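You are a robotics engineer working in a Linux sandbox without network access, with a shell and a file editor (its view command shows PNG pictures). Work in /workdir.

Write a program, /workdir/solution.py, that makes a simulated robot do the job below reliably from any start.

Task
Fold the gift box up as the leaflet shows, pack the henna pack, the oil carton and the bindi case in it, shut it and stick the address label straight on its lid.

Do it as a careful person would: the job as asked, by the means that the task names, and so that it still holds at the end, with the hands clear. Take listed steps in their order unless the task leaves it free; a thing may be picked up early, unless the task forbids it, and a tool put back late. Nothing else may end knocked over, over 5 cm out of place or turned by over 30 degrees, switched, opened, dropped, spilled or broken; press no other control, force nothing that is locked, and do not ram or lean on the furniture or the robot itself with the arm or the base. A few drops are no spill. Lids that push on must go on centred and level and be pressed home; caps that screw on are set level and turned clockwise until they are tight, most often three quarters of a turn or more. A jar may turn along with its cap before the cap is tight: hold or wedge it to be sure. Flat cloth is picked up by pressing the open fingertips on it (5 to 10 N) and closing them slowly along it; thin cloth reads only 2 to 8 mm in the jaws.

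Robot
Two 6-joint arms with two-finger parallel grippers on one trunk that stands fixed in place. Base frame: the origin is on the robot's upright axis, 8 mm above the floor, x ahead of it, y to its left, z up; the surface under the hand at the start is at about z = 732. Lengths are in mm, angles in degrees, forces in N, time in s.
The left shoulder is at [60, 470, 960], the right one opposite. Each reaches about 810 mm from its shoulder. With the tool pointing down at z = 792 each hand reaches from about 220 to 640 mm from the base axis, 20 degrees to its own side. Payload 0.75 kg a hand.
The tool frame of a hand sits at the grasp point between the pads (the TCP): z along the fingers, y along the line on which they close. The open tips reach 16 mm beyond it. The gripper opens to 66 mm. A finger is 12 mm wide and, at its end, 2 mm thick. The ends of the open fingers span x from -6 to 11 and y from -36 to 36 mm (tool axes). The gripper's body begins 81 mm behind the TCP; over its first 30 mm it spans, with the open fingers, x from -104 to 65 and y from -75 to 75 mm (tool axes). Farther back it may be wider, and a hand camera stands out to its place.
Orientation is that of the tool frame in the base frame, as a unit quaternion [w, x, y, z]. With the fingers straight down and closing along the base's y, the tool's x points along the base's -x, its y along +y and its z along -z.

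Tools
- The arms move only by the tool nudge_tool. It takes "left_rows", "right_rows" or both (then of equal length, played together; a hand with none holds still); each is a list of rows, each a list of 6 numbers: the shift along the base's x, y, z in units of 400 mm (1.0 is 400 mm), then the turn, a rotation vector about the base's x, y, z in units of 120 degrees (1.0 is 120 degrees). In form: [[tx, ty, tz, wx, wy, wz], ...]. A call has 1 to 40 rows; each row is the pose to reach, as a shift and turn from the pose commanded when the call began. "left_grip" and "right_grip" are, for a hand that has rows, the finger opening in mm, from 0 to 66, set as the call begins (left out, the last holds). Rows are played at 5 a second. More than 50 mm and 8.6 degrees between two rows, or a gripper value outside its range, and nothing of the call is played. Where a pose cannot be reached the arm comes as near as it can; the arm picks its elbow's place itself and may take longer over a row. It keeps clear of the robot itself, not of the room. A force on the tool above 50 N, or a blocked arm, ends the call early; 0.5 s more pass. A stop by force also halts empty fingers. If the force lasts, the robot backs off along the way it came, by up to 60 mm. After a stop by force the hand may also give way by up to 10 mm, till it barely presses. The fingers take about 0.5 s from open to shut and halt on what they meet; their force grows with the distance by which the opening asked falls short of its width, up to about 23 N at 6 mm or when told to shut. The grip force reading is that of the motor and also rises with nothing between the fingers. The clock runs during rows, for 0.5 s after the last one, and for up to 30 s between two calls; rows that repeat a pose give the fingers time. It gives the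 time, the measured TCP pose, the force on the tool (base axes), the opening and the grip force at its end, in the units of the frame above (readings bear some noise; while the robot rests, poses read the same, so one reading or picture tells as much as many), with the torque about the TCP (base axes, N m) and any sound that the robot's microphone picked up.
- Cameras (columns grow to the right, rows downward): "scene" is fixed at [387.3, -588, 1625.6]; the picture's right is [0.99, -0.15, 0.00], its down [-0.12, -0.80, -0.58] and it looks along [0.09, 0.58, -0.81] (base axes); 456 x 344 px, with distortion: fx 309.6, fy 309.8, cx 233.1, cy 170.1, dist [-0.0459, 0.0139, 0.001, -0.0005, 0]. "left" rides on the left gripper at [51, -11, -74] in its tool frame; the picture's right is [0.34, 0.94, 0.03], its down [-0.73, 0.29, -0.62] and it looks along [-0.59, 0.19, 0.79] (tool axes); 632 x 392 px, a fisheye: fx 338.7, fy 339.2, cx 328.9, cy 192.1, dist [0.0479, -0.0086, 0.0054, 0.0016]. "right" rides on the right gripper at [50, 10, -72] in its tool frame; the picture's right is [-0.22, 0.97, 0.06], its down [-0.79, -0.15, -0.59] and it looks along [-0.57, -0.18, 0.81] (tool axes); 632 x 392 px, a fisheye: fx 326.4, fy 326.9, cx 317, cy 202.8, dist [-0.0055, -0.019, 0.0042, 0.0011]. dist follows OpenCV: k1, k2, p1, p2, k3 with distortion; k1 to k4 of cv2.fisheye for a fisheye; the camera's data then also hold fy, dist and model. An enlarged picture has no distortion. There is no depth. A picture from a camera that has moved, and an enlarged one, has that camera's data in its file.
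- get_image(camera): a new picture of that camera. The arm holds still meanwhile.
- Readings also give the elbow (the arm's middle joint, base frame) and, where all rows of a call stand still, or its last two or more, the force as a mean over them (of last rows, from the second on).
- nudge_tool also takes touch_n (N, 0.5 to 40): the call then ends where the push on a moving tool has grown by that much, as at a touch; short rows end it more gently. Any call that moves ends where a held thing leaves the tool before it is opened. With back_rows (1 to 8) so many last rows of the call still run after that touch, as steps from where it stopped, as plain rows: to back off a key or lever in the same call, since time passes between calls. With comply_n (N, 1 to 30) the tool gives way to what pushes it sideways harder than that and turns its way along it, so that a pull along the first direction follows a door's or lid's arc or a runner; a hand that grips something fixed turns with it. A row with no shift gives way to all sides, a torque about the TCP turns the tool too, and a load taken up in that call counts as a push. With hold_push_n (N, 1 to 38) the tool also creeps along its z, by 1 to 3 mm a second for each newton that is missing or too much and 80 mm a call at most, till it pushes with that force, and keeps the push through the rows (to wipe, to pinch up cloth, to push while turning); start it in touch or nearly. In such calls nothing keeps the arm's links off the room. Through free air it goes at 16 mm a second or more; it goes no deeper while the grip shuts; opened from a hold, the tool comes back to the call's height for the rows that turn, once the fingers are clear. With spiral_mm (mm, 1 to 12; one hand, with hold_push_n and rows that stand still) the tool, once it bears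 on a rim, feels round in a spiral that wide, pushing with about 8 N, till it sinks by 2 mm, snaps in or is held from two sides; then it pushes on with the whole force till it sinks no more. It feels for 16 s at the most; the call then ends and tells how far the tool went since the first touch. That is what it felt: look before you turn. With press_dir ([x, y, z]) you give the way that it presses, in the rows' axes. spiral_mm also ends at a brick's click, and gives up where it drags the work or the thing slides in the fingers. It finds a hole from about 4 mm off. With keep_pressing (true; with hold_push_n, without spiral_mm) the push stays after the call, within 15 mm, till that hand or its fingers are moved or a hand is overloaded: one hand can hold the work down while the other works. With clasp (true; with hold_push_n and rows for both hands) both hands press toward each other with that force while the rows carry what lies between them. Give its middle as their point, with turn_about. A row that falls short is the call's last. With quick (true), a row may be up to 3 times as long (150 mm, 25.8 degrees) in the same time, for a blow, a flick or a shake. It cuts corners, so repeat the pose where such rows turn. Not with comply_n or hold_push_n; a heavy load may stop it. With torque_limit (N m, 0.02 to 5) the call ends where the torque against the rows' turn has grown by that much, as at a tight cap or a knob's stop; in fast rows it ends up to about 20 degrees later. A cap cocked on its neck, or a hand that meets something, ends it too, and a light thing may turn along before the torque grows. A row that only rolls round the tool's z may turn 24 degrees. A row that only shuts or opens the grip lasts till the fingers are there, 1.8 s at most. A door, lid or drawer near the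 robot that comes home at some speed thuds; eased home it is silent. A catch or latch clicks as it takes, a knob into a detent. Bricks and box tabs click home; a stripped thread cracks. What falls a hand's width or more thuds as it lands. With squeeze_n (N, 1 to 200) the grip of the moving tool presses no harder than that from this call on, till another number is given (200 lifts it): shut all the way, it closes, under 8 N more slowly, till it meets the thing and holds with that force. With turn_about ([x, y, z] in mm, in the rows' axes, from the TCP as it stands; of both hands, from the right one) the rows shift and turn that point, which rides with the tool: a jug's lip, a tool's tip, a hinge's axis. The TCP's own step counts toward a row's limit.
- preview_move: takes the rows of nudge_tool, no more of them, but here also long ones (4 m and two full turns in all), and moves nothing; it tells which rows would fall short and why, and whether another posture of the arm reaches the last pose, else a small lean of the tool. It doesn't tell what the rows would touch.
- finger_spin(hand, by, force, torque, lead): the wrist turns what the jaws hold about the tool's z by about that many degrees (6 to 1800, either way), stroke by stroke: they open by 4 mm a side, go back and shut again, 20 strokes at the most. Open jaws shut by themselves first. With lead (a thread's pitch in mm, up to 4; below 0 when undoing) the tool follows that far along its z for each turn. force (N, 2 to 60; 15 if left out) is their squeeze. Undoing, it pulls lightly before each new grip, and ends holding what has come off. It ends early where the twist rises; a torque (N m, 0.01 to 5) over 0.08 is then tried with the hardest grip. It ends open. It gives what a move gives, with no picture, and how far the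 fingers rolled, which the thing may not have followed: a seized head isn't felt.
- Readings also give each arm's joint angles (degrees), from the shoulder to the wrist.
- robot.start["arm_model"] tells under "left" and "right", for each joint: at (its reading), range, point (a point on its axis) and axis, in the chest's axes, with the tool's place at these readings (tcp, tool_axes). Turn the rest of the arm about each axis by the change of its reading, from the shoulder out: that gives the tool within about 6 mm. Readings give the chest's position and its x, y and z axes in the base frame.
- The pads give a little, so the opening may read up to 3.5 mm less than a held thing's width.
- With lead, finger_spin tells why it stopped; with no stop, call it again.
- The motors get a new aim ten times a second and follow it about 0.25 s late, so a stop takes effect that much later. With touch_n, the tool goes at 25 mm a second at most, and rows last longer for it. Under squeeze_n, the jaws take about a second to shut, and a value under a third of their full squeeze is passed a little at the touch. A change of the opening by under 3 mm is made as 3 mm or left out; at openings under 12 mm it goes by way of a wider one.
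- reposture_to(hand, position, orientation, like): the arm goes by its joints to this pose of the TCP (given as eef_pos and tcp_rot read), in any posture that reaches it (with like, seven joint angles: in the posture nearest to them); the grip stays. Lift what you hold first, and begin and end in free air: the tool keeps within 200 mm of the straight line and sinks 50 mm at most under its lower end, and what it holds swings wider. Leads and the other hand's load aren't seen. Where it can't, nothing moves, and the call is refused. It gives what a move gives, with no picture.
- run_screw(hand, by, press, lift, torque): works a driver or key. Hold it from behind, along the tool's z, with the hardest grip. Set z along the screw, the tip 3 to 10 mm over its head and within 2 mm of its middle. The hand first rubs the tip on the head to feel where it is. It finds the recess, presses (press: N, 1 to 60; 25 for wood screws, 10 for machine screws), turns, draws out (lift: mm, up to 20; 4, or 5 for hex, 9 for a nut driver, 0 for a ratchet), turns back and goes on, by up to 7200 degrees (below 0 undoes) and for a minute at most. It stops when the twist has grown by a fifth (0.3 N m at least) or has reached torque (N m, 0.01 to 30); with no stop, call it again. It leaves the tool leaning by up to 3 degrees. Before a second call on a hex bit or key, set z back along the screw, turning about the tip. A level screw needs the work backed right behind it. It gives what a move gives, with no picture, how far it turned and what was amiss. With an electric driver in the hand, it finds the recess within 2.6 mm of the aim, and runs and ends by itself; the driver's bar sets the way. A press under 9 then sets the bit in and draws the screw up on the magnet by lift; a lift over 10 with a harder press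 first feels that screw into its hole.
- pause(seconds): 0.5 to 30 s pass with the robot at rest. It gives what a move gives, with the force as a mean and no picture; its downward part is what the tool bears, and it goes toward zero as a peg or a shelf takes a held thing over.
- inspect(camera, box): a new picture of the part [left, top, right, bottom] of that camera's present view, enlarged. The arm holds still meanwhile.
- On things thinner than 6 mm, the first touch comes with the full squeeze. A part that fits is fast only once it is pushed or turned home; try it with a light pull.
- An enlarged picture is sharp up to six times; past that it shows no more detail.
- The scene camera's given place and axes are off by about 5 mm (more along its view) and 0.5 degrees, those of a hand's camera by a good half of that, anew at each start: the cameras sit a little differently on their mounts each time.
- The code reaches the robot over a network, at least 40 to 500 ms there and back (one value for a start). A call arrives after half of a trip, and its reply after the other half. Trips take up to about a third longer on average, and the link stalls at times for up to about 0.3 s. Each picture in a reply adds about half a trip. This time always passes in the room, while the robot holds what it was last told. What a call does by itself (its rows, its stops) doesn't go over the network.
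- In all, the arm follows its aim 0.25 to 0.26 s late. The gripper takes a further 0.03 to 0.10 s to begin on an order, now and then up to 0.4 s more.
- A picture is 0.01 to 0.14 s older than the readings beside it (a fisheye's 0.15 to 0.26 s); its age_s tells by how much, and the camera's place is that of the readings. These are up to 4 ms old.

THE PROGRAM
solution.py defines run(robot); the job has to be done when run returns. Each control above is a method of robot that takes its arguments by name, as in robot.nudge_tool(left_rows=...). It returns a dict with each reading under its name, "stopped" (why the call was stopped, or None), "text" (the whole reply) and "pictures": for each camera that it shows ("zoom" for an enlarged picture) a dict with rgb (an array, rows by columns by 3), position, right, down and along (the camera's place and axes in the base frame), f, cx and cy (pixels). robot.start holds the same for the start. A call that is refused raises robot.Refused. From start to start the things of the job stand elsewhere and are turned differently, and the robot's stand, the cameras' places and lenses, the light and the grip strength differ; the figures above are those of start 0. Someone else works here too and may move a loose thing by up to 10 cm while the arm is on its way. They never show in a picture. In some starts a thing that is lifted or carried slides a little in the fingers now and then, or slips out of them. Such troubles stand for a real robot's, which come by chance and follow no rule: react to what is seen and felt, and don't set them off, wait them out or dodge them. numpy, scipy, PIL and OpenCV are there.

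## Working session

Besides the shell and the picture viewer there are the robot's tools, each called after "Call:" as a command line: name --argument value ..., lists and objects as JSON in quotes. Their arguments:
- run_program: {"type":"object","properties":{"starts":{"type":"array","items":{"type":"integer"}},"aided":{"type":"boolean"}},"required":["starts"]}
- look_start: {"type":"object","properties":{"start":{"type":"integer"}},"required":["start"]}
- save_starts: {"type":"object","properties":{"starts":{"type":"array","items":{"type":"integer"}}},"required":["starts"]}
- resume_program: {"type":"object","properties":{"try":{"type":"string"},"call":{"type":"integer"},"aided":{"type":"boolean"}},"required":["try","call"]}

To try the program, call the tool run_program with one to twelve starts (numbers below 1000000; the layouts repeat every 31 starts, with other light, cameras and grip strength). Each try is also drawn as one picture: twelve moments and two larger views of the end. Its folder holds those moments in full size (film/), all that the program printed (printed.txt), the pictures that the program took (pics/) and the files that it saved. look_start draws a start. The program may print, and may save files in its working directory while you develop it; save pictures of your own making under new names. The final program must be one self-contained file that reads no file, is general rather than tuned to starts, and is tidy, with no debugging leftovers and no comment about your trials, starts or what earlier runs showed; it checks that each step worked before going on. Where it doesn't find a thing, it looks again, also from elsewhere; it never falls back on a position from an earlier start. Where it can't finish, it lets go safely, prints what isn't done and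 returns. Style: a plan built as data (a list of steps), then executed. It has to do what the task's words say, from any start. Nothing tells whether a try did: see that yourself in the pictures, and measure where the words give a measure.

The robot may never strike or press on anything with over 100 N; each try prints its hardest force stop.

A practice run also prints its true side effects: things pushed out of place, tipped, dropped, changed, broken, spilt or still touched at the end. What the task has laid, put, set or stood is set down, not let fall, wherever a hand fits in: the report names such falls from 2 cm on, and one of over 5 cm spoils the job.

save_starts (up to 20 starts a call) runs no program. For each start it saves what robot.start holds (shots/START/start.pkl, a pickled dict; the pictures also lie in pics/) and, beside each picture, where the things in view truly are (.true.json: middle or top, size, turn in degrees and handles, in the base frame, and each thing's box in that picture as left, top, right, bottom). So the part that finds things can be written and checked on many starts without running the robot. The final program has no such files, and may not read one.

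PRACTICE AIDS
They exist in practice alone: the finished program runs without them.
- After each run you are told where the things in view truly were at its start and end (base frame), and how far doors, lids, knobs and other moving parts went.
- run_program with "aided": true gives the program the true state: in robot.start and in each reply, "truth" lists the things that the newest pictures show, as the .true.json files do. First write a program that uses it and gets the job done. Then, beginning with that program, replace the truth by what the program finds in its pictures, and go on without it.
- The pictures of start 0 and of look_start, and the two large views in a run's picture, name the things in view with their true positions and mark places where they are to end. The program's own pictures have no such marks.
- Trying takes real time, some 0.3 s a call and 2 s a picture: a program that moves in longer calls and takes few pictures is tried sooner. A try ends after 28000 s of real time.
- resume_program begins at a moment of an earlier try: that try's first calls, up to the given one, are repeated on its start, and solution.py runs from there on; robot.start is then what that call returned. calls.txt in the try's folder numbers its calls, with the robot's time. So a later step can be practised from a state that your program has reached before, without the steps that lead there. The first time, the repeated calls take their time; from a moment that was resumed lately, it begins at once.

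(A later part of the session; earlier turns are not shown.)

View /workdir/pics/m.png

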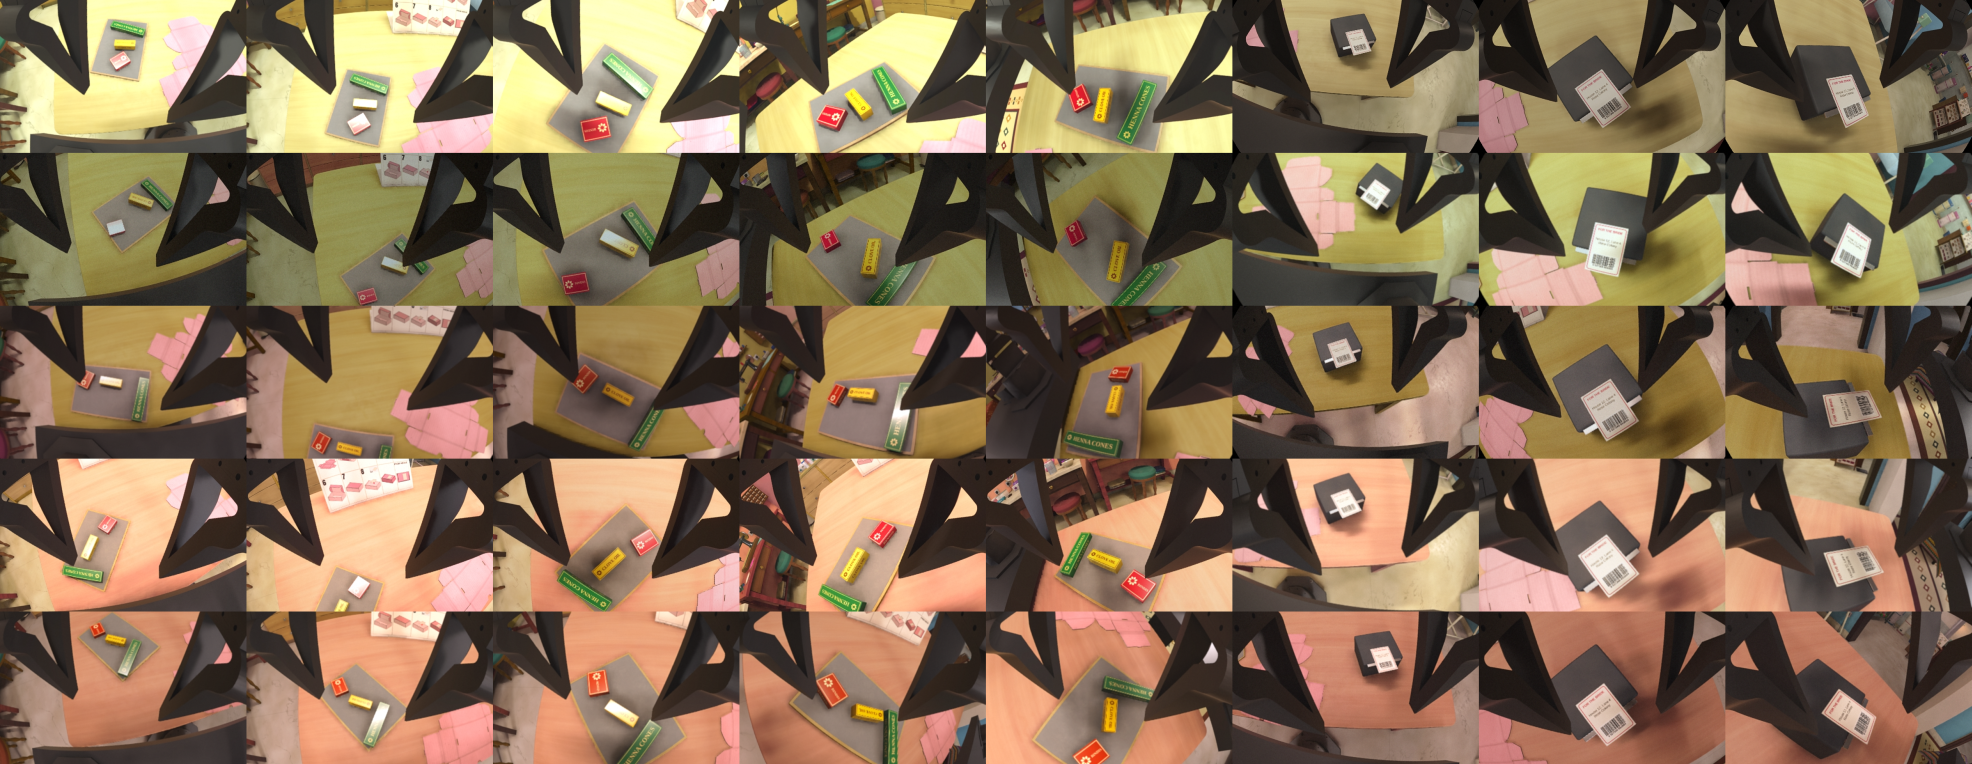

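```bash
cd /workdir; ls; ls src dev; wc -l src/*
```

```text
L
build.py
dev
mont.py
pics
runs
shots
show.py
solution.py
src
start0
dev:
base0.py
base1.py
blank.py
cal.pkl
cam.py
dry.py
e1.py
e2.py
e3.py
e4.py
e5.py
e6.py
hooks.py
kin.py
label_lay.py
lib.py
model.py
stats.py
steps.pkl
survey.py
t1.py
t10.py
t11.py
t12.py
t13.py
t14.py
t15.py
t16.py
t17.py
t18.py
t19.py
t2.py
t20.py
t21.py
t22.py
t3.py
t4.py
t5.py
t6.py
t7.py
t8.py
t9.py

src:
10_geometry.py
20_motion.py
30_vision.py
35_model.py
37_track.py
38_things.py
40_calibrate.py
50_job.py
52_look.py
54_place.py
56_fold.py
60_pack.py
  159 src/10_geometry.py
  183 src/20_motion.py
  180 src/30_vision.py
   40 src/35_model.py
   92 src/37_track.py
  103 src/38_things.py
  101 src/40_calibrate.py
   90 src/50_job.py
   34 src/52_look.py
   45 src/54_place.py
  200 src/56_fold.py
  118 src/60_pack.py
 1345 total
```

```bash
cd /workdir; cat src/10_geometry.py src/20_motion.py
```

```text
"""Fold a roll-end gift box, pack three gifts in it, shut it and label its lid.

Lengths are in mm and angles in degrees. A pose is a pair (position, rotation matrix).
The box frame has its origin on the table under the middle of the box's floor,
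x from the front wall to the back wall, y to the left and z up.
"""
import functools
import itertools
import re

import cv2
import numpy as np
from scipy import ndimage as ndi
from scipy.optimize import least_squares
from scipy.spatial.transform import Rotation

HANDS = ("left", "right")
SIDE = {"left": 1.0, "right": -1.0}
OTHER = {"left": "right", "right": "left"}


class Failed(Exception):
    """A step did not work and cannot be mended."""


# ---------------------------------------------------------------- geometry

def vec(*values):
    return np.array(values, float)


def unit(v):
    return v / np.linalg.norm(v, axis=-1, keepdims=True)


def cos(angle):
    return np.cos(np.radians(angle))


def sin(angle):
    return np.sin(np.radians(angle))


def atan2(y, x):
    return np.degrees(np.arctan2(y, x))


def acos(c):
    return np.degrees(np.arccos(np.clip(c, -1, 1)))


def wrap(angle, period=360.0):
    return (angle + period / 2) % period - period / 2


def rx(a):
    return np.array([[1, 0, 0], [0, cos(a), -sin(a)], [0, sin(a), cos(a)]])


def ry(a):
    return np.array([[cos(a), 0, sin(a)], [0, 1, 0], [-sin(a), 0, cos(a)]])


def rz(a):
    return np.array([[cos(a), -sin(a), 0], [sin(a), cos(a), 0], [0, 0, 1]])


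def turn_of(matrix):
    return Rotation.from_matrix(matrix).as_rotvec(degrees=True)


def matrix_of(turn):
    return Rotation.from_rotvec(turn, degrees=True).as_matrix()


def compose(a, b):
    return a[0] + a[1] @ b[0], a[1] @ b[1]


def invert(a):
    return -a[1].T @ a[0], a[1].T


def apply(pose, points):
    return np.asarray(points, float) @ pose[1].T + pose[0]


def blend(a, b, share):
    return a[0] + share * (b[0] - a[0]), matrix_of(share * turn_of(b[1] @ a[1].T)) @ a[1]


def yaw_of(pose):
    return atan2(pose[1][1, 0], pose[1][0, 0])


UP = vec(0, 0, 1)
DOWN = ry(180)

# ---------------------------------------------------------------- arm kinematics

UPPER_ARM, FOREARM, WRIST_TO_TCP, ELBOW_CRANK = 305.94, 300.0, 199.8, 11.31
TCP_TO_TIP = 16.0
JOINT_LOW = vec(-170, -100, 22, -170, 8, -170)
JOINT_HIGH = vec(170, 68, 174, 170, 123, 170)


def shoulder(hand):
    return vec(60, 470 * SIDE[hand], 960)


def chain(hand, q):
    """The TCP pose, and a point on each joint's axis and that axis."""
    s = -SIDE[hand]
    waist = rz(s * q[0])
    fore = waist @ ry(q[1] + q[2])
    rolled = fore @ rz(s * q[3])
    tool = rolled @ ry(q[4]) @ rz(s * q[5])
    root = shoulder(hand)
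    elbow = root + waist @ ry(q[1] + ELBOW_CRANK)[:, 2] * UPPER_ARM
    wrist = elbow + fore[:, 2] * FOREARM
    points = np.array([root, root, elbow, wrist, wrist, wrist])
    axes = np.array([s * UP, waist[:, 1], waist[:, 1], s * fore[:, 2], rolled[:, 1], s * tool[:, 2]])
    return (wrist + tool[:, 2] * WRIST_TO_TCP, tool), points, axes


def forward(hand, q):
    return chain(hand, q)[0]


def inverse(hand, pose):
    """Joint angles, elbow up, for a TCP pose."""
    s = -SIDE[hand]
    w = pose[0] - pose[1][:, 2] * WRIST_TO_TCP - shoulder(hand)
    bearing, reach = atan2(w[1], w[0]), np.linalg.norm(w)
    lift = acos((UPPER_ARM ** 2 + reach ** 2 - FOREARM ** 2) / (2 * UPPER_ARM * reach))
    bend = acos((reach ** 2 - UPPER_ARM ** 2 - FOREARM ** 2) / (2 * UPPER_ARM * FOREARM))
    upper = atan2(np.hypot(w[0], w[1]), w[2]) - lift - ELBOW_CRANK
    elbow = bend + ELBOW_CRANK
    m = (rz(bearing) @ ry(upper + elbow)).T @ pose[1]
    return vec(s * bearing, upper, elbow, s * atan2(m[1, 2], m[0, 2]), acos(m[2, 2]), s * atan2(m[2, 1], -m[2, 0]))


def gravity_load(hand, q):
    """Rough torque of the arm's own weight on each joint, in N m."""
    (_, tool), points, axes = chain(hand, q)
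    root, elbow, wrist = points[0], points[2], points[3]
    links = ((0.8, root + 0.7 * (elbow - root), 2), (0.75, elbow + 0.6 * (wrist - elbow), 3),
             (0.9, wrist + tool @ vec(-12, 0, 90), 6))
    load = np.zeros(6)
    for mass, centre, n in links:
        lever = centre - points[:n]
        load[:n] += 0.00981 * mass * (lever[:, 0] * axes[:n, 1] - lever[:, 1] * axes[:n, 0])
    return load


def read_pose(reply, hand):
    w, x, y, z = reply[hand + "_tcp_rot"]
    return vec(*reply[hand + "_eef_pos"]), Rotation.from_quat([x, y, z, w]).as_matrix()


# ---------------------------------------------------------------- motion

# Boxes round the fingers, the rail, the camera, its mount and the wrist, in the fingertips' frame.
HAND_PARTS = np.array([((-19, -50, -40), (16, 50, 0)), ((-29, -61, -90), (27, 61, -40)), ((-38, -78, -120), (20, 78, -90)),
                       ((35, -30, -125), (65, 30, -86)), ((-110, -24, -155), (-40, 24, -110)), ((-32, -32, -245), (32, 32, -120))])
BODY = np.array([(x, y, z) for y in range(-660, 661, 15)
                 for x, z in ((80, 888), (110, 888), (140, 888), (171, 888), (171, 860), (171, 830), (171, 800))], float)


def clearance(tip, points):
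    """How far a hand keeps from the nearest of some points."""
    points = apply(invert(tip), points)[:, None]
    return np.maximum(HAND_PARTS[:, 0] - points, points - HAND_PARTS[:, 1]).max(-1).min()


def finger_shapes(width):
    """Points round each finger, in the fingertips' frame."""
    ends = [[(x, y + width / 2, z) for x in xs for y in (-1, thick)] for xs, thick, z in (((-6, 11), 3, 1), ((-25, 19), 24, -55))]
    points = np.linspace(*ends, 5).reshape(-1, 3)
    return points, points * (1, -1, 1)


class Arm:
    """One arm: where its fingertips truly are, and what to command to get them somewhere."""

    SAG = vec(0, -0.15, -0.13, -0.55, -0.4, 0)
    FRICTION = vec(0.28, 0.7, 0.38, 0.1, 0.1, 0.3)
    COMPLIANCE = vec(0.6, 0.21, 0.26, 0.85, 0.5, 1.5)
    push = np.zeros(3)
    lead = np.zeros(6)
    trims = 12

    def __init__(self, hand, reply):
        self.hand = hand
        self.offset, self.flex, self.shift = np.zeros(6), np.zeros(6), np.zeros(3)
        self.sag, self.friction = self.SAG.copy(), self.FRICTION.copy()
        self.heading = np.zeros(6)
        self.history = []
        self.read(reply)
        self.aim = self.q.copy()
        self.command = forward(hand, self.motor_angles(self.q, self.heading))[0], DOWN

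    def read(self, reply):
        self.q = inverse(self.hand, read_pose(reply, self.hand))
        self.width = reply[self.hand + "_width"]

    def tip_at(self, q):
        p, r = forward(self.hand, q + self.offset + self.flex * gravity_load(self.hand, q))
        return p + self.shift + TCP_TO_TIP * r[:, 2], r

    @property
    def tip(self):
        return self.tip_at(self.q)

    @property
    def goal(self):
        return self.tip_at(self.aim)

    def joints_for(self, tip):
        q = inverse(self.hand, (tip[0] - self.shift - TCP_TO_TIP * tip[1][:, 2], tip[1])) - self.offset
        return q - self.flex * gravity_load(self.hand, q - self.flex * gravity_load(self.hand, q))

    def reaches(self, tip, margin=0.0):
        q = self.joints_for(tip)
        return bool(np.all(q > JOINT_LOW + margin) and np.all(q < JOINT_HIGH - margin))

    def motor_angles(self, q, heading):
        return q + self.sag * gravity_load(self.hand, q) + self.friction * heading

    def rows_for(self, steps):
        """Rows that lead the joints by their sag, their friction and the push wanted at each pose."""
        origin, rows = self.command, []
        for tip, self.push in steps:
            q = self.joints_for(tip)
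            _, points, axes = chain(self.hand, q)
            lead = self.COMPLIANCE * np.sum(np.cross(tip[0] - points, self.push) * axes, 1) / 1000
            self.heading = np.clip(self.heading + (q + lead - self.aim - self.lead) / 0.1, -1, 1)
            self.aim, self.lead = q, lead
            self.command = forward(self.hand, self.motor_angles(q, self.heading) + lead)
            rows.append(np.r_[(self.command[0] - origin[0]) / 400, turn_of(self.command[1] @ origin[1].T) / 120].tolist())
        return rows

    def halt(self):
        """After a stop the robot commands the pose at which the arm stays where it is."""
        self.command = forward(self.hand, self.q + 0.85 * self.sag * gravity_load(self.hand, self.q))
        self.aim, self.push, self.lead, self.heading, self.trims = self.q, np.zeros(3), np.zeros(6), np.zeros(6), 1

    def trim(self):
        """After a move through free air: correct the command's zero by the running mean of the misses."""
        self.trims += 1
        self.command = blend(self.command, forward(self.hand, self.motor_angles(self.q, self.heading)), 1 / self.trims)

    def remember(self):
        self.history.append((self.command, self.q, self.heading, gravity_load(self.hand, self.q)))

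    def learn_servo(self):
        """Fit sag, friction and the command's zero to the moves remembered in free air."""
        spread = np.r_[[6.0] * 3, [0.3] * 3, 0.001, 0.02, 0.02, 0.1, 0.1, 0.001, 0.3 * self.FRICTION]

        def misfit(x):
            errors = [inverse(self.hand, (p + x[:3], r @ matrix_of(x[3:6]))) - q
                      - (self.SAG + x[6:12]) * load - (self.FRICTION + x[12:]) * heading
                      for (p, r), q, heading, load in self.history]
            return np.r_[(np.array(errors) / vec(0.08, 0.2, 0.2, 0.2, 0.2, 0.2)).ravel(), x / spread]

        x = least_squares(misfit, np.zeros(18), loss="soft_l1", max_nfev=8).x
        self.command = self.command[0] + x[:3], self.command[1] @ matrix_of(x[3:6])
        self.sag, self.friction = self.SAG + x[6:12], self.FRICTION + x[12:]
        self.history = []


class Rig:
    """Both arms and the cameras."""

    def __init__(self, robot):
        self.robot = robot
        self.reply = robot.start
        self.arms = {hand: Arm(hand, robot.start) for hand in HANDS}
        self.mounts = {hand: compose(invert(self.arms[hand].tip), camera_pose(robot.start["pictures"][hand]))
                       for hand in HANDS}

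    def spread(self, paths, speed):
        """Each hand's waypoints as one (pose, push) for each row."""
        tips = {hand: [(self.arms[hand].goal, self.arms[hand].push)] for hand in paths}
        for leg in range(max(len(path) for path in paths.values())):
            ends = {}
            for hand, path in paths.items():
                position, rotation, push = (*path[min(leg, len(path) - 1)], np.zeros(3))[:3]
                ends[hand] = *tips[hand][-1], (position, rotation), push
            count = max(max(np.linalg.norm(b[0] - a[0]) / min(speed / 5, 32), np.linalg.norm(g - f) / 5,
                            np.linalg.norm(turn_of(b[1] @ a[1].T)) / min(speed / 10, 5.5)) for a, f, b, g in ends.values())
            count = max(1, int(np.ceil(count - 1e-3)))
            for hand, (a, f, b, g) in ends.items():
                tips[hand] += [(blend(a, b, t), f + t * (g - f)) for t in np.arange(1, count + 1) / count]
        return {hand: poses[1:] for hand, poses in tips.items()}

    def move(self, paths, speed=100.0, grips=None, dwell=0, **options):
        """Lead the fingertips through (position, rotation[, push]) at `speed` mm/s; two paths go in step.

        Returns all that the robot told meanwhile.
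        """
        tips = {hand: poses + poses[-1:] * dwell for hand, poses in self.spread(paths, speed).items()}
        for hand, poses in tips.items():
            if not all(self.arms[hand].reaches(pose) for pose, _ in poses):
                raise Failed(f"the {hand} hand cannot reach along its path")
        heard = ""
        for first in range(0, len(next(iter(tips.values()))), 40):
            call = {hand + "_rows": self.arms[hand].rows_for(poses[first:first + 40]) for hand, poses in tips.items()}
            call.update({hand + "_grip": float(width) for hand, width in (grips or {}).items() if first == 0})
            heard += self.play(dict(call, **options))
            if self.reply["stopped"]:
                rest = {hand: [(*arm.goal, arm.push)] for hand, arm in self.arms.items()}
                for arm in self.arms.values():
                    arm.halt()
                if "left the tool" not in self.reply["stopped"]:
                    raise Failed("a hand ran into something")
                row = first + int(re.search(r"\d+", self.reply["stopped"]).group())
                rest.update({hand: [(*pose, push) for pose, push in poses[min(row, len(poses)) - 1:]] for hand, poses in tips.items()})
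                return heard + self.move(rest, speed, grips, **options)
        return heard

    def play(self, call):
        self.reply = self.robot.nudge_tool(**call)
        for arm in self.arms.values():
            arm.read(self.reply)
        if "out of reach" in self.reply["text"]:
            raise Failed("a pose was out of reach")
        return self.reply["text"]

    def grip(self, hand, width, **options):
        self.move({hand: [(*self.arms[hand].goal, self.arms[hand].push)]}, grips={hand: width}, dwell=3, **options)
        return self.arms[hand].width

    def look(self, camera):
        picture = self.robot.get_image(camera=camera)["pictures"][camera]
        pose = compose(self.arms[camera].tip, self.mounts[camera]) if camera in HANDS else camera_pose(picture)
        view = View(picture, pose)
        for arm in self.arms.values():
            for finger in finger_shapes(arm.width):
                view.hide(apply(arm.tip, finger))
        return view
```

```bash
cd /workdir; cat src/30_vision.py src/35_model.py
```

```text
# ---------------------------------------------------------------- pictures

def camera_pose(picture):
    axes = np.array([picture["right"], picture["down"], picture["along"]], float).T
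    return vec(*picture["position"]), Rotation.from_matrix(axes).as_matrix()


def sample(image, pixels):
    """Image values at pixels; NaN outside the picture."""
    grid = pixels.astype(np.float32).reshape(len(pixels), -1, 2)
    values = cv2.remap(image, grid[..., 0], grid[..., 1], cv2.INTER_LINEAR,
                       borderMode=cv2.BORDER_CONSTANT, borderValue=(np.nan,) * 4)
    return values.reshape(pixels.shape[:-1] + image.shape[2:])


class View:
    """A picture with its lens and the camera's pose."""

    def __init__(self, picture, pose):
        self.lens = {key: value for key, value in picture.items() if key != "rgb"}
        self.rgb = np.asarray(picture["rgb"], np.uint8)
        self.pose = pose
        self.fingers = np.zeros(self.rgb.shape[:2], bool)

    def hide(self, points):
        """Mark what a convex part of a hand covers."""
        seen = apply(invert(self.pose), points)
        if np.sum(seen[:, 2] > 2) > 2:
            hull = cv2.convexHull(np.round(self.pixels(seen[seen[:, 2] > 2])).astype(np.int32))
            self.fingers |= cv2.fillConvexPoly(np.zeros(self.fingers.shape, np.uint8), hull, 1) > 0

    def pixels(self, points):
        """Pixels of points given in the camera's frame."""
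        lens = self.lens
        x, y, z = np.moveaxis(points, -1, 0)
        if lens.get("model") == "fisheye":
            radius = np.hypot(x, y) + 1e-9
            angle = np.arctan2(radius, z)
            gain = angle * np.polyval([*lens["dist"][::-1], 1], angle ** 2) / radius
            x, y = x * gain, y * gain
        else:
            x, y = x / np.maximum(z, 1e-3), y / np.maximum(z, 1e-3)
            if "dist" in lens:
                k1, k2, p1, p2, k3 = lens["dist"]
                r2 = x * x + y * y
                gain = np.polyval([k3, k2, k1, 1], r2)
                x, y = (x * gain + 2 * p1 * x * y + p2 * (r2 + 2 * x * x),
                        y * gain + p1 * (r2 + 2 * y * y) + 2 * p2 * x * y)
        return np.stack([lens["cx"] + lens["f"] * x, lens["cy"] + lens.get("fy", lens["f"]) * y], -1)

    def project(self, points):
        return self.pixels(apply(invert(self.pose), points))

    def smooth(self):
        return cv2.GaussianBlur(self.rgb.astype(np.float32), (0, 0), 0.7)

    def dark(self):
        """Where the robot's own black parts fill the picture."""
        value = self.smooth().max(-1)
        dark = value < 0.42 * np.percentile(value, 75)
        return ndi.binary_dilation(ndi.binary_opening(dark, iterations=2), iterations=3)

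    def pinkness(self):
        """High on the card, lower on the table, NaN on the robot."""
        pink = np.log(self.smooth() + 12) @ np.float32([0.3, -1, 0.7])
        pink[self.dark()] = np.nan
        return pink

    def tint(self):
        """Red and blue against green, on a log scale; NaN on the robot."""
        tint = np.log(self.smooth() + 12) @ np.float32([[1, 0], [-1, -1], [0, 1]])
        tint[self.dark()] = np.nan
        return tint

    def slopes(self):
        return np.dstack([ndi.gaussian_filter(self.tint, (0.9, 0.9, 0), order, truncate=2.3) for order in ((0, 1, 0), (1, 0, 0))])

    def rims(self, points, outward, tangents):
        """Pixels of points on edges, and the unit vectors across these edges, outward."""
        pixels = self.project(points)
        across = unit(self.project(points + tangents) - pixels) @ np.array([[0, 1], [-1, 0]])
        return pixels, across * np.sign(np.sum(across * (self.project(points + outward) - pixels), -1, keepdims=True))

    def fading(self, pixels, across, offsets):
        """How steeply the card's pink fades outward, at offsets from each pixel."""
        slopes = sample(self.slopes, pixels[:, None] + across[:, None] * offsets[:, None])
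        drop = -slopes[..., :2] * across[:, None, :1] - slopes[..., 2:] * across[:, None, 1:]
        return np.linalg.norm(np.maximum(drop, 0), axis=-1)


def edge_points(polygon, step=4.0, shortest=5.0, trim=1.5):
    """Points along a flat polygon's sides, and the outward normals there."""
    polygon = np.asarray(polygon, float)
    following = np.roll(polygon, -1, 0)
    winding = np.sign(np.sum(polygon[:, 0] * following[:, 1] - polygon[:, 1] * following[:, 0]))
    points, normals = [], []
    for a, b in zip(polygon, following):
        length = np.linalg.norm(b - a)
        if length >= shortest:
            along, count = (b - a) / length, max(1, int((length - 2 * trim) / step))
            for s in trim + (np.arange(count) + 0.5) / count * (length - 2 * trim):
                points.append([*(a + along * s), 0])
                normals.append([winding * along[1], -winding * along[0], 0])
    return np.array(points), np.array(normals)


def strongest(response, offsets, reach):
    """For each row, the offset of the highest response, nearer ones preferred, and its height."""
    best = np.clip((response * np.exp(-0.5 * (offsets / reach) ** 2)).argmax(1), 1, len(offsets) - 2)
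    before, peak, after = (response[np.arange(len(best)), best + d] for d in (-1, 0, 1))
    fine = np.clip(0.5 * (before - after) / (before - 2 * peak + after - 1e-9), -1, 1)
    return offsets[best] + fine * (offsets[1] - offsets[0]), peak


# ---------------------------------------------------------------- the flat blank

CARD = 3.0
HALF_OUTLINE = [
    (-93.8, 0), (-94.6, 3.8), (-96.7, 7.1), (-100, 9.2), (-103.7, 10), (-103.7, 85), (-101.6, 85), (-100, 106.7),
    (-85.9, 131.4), (-58.3, 131.4), (-54.3, 127.4), (-52.3, 127.4), (-52.3, 141.4), (-48.4, 141.4), (-45.4, 197.5),
    (-8, 197.5), (-7, 200.2), (7, 200.2), (8, 197.5), (45.4, 197.5), (48.4, 141.4), (52.3, 141.4), (52.3, 127.4),
    (54.3, 127.4), (58.3, 131.4), (85.9, 131.4), (100, 106.7), (101.6, 85), (103.5, 85), (103.5, 77), (105.8, 77),
    (108.8, 88.5), (118, 100), (133, 111.8), (148.5, 120), (181.5, 120), (196.1, 77), (203, 77), (203, 72), (229, 72),
    (236.5, 70), (242.8, 65.3), (247.2, 59), (249.2, 51.7), (249.2, 0)]
OUTLINE = np.array(HALF_OUTLINE + [(x, -y) for x, y in HALF_OUTLINE[-2:0:-1]])


def search_blank(view, height):
    """Rough pose of the flat blank anywhere on the table."""
    cell, half = 4.0, 75
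    xs, ys = np.arange(-150, 950, cell), np.arange(-650, 650, cell)
    ground = np.stack([*np.meshgrid(xs, ys, indexing="ij"), np.full((len(xs), len(ys)), height)], -1)
    pink = sample(view.pinkness(), view.project(ground))
    slopes = np.nan_to_num(np.stack([ndi.gaussian_filter(pink, 0.7, order=o, truncate=2) for o in ((1, 0), (0, 1))], -1))
    slopes /= np.linalg.norm(slopes, axis=-1, keepdims=True) + 0.02
    slopes = cv2.GaussianBlur(slopes.astype(np.float32), (0, 0), 2.0)
    points, normals = edge_points(OUTLINE)
    found = []
    for yaw in range(-60, 61, 3):
        template = np.zeros((2 * half + 1, 2 * half + 1, 2), np.float32)
        cells = np.round((points @ rz(yaw).T)[:, :2] / cell).astype(int) + half
        np.add.at(template, tuple(cells.T), -(normals @ rz(yaw).T)[:, :2])
        _, score, _, (j, i) = cv2.minMaxLoc(cv2.matchTemplate(slopes, template, cv2.TM_CCORR))
        found.append((score, xs[i + half], ys[j + half], yaw))
    _, x, y, yaw = max(found)
    return vec(x, y, height), rz(yaw)


def fit_blank(view, guess, reaches=(30, 20, 12, 7, 4, 3)):
    """The flat blank's pose in the camera's frame, and how many outline points agree with it."""
    pink = view.pinkness()
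    points, normals = edge_points(OUTLINE)
    points[:, 2] = CARD
    pose = compose(invert(view.pose), guess)
    for reach in reaches:
        seen = apply(pose, points)
        pixels = view.pixels(seen)
        along = unit(view.pixels(apply(pose, points + 0.5 * np.cross(UP, normals))) - pixels)
        out = np.c_[-along[:, 1], along[:, 0]]
        offsets = np.arange(-reach - 3, reach + 3.01, 0.5)
        profiles = sample(pink, pixels[:, None] + out[:, None] * offsets[:, None])
        drop = -ndi.gaussian_filter1d(profiles, 1.6 if reach < 10 else 3, axis=1, order=1, truncate=2.5)
        shift, strength = strongest(np.nan_to_num(drop)[:, 5:-5], offsets[5:-5], reach)
        if np.sum(strength > 0) < 30:
            return pose, 0
        use = strength > 0.4 * np.percentile(strength[strength > 0], 70)
        target, out, seen = (pixels + out * shift[:, None])[use], out[use], seen[use]
        centre = seen.mean(0)

        def nudge(x):
            return centre + x[3:] - matrix_of(x[:3]) @ centre, matrix_of(x[:3])

        fit = least_squares(lambda x: np.sum((view.pixels(apply(nudge(x), seen)) - target) * out, 1),
                            np.zeros(6), loss="cauchy", f_scale=max(0.4, reach / 8), max_nfev=20)
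        pose = compose(nudge(fit.x), pose)
    return pose, int(np.sum(np.abs(fit.fun) < 0.8))



# ---------------------------------------------------------------- the box as hinged panels

def both_halves(half):
    return half + [(x, -y) for x, y in half[::-1]]


def list_panels():
    """Name: (parent, a point on its crease, the way it lies from there when flat, its flat outline)."""
    ear = [(54.3, 85), (101.6, 85), (100, 106.7), (85.9, 131.4), (58.3, 131.4), (54.3, 127.4)]
    wing = [(105.8, 77), (108.8, 88.5), (118, 100), (133, 111.8), (148.5, 120), (181.5, 120), (196.1, 77)]
    panels = {
        "floor": (None, None, None, both_halves([(-51.6, 88.3), (51.6, 88.3)])),
        "front": ("floor", (-51.6, 0), (-1, 0), both_halves([(-94.2, 3), (-98.5, 8.4), (-103.7, 10), (-103.7, 85), (-51.6, 85)])),
        "back": ("floor", (51.6, 0), (1, 0), both_halves([(51.6, 85), (104.6, 85)])),
        "lid": ("back", (104.6, 0), (1, 0), both_halves([(104.6, 77), (202.6, 77)])),
        "flap": ("lid", (202.6, 0), (1, 0), both_halves([(202.6, 72), (229, 72), (236.5, 70), (242.8, 65.3), (247.2, 59), (249.2, 51.7)]))}
    for side, s in SIDE.items():
        for name, parent, y, outline in (
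                ("front ear", "front", 85, [(-x, y) for x, y in ear]),
                ("back ear", "back", 85, ear),
                ("wing", "lid", 77, wing),
                ("outer", "floor", 88.3, [(-52.3, 88.3), (52.3, 88.3), (52.3, 141.4), (-52.3, 141.4)]),
                ("top", side + " outer", 141.4, [(-48.4, 141.4), (48.4, 141.4), (48, 147.9), (-48, 147.9)]),
                ("inner", side + " top", 147.9, [(-48, 147.9), (48, 147.9), (45.4, 197.5), (-45.4, 197.5)])):
            panels[f"{side} {name}"] = parent, (0, s * y), (0, s), [(x, s * y) for x, y in outline]
    return panels


PANELS = list_panels()


def panel_poses(angles):
    """For each panel, the pose that takes it from the flat blank to its place in the box's frame."""
    poses = {"floor": (np.zeros(3), np.eye(3))}
    for name, (parent, point, flat, _) in list(PANELS.items())[1:]:
        turn, pivot = matrix_of(angles.get(name, 0.0) * vec(flat[1], -flat[0], 0)), vec(*point, CARD / 2)
        poses[name] = compose(poses[parent], (pivot - turn @ pivot, turn))
    return poses
```

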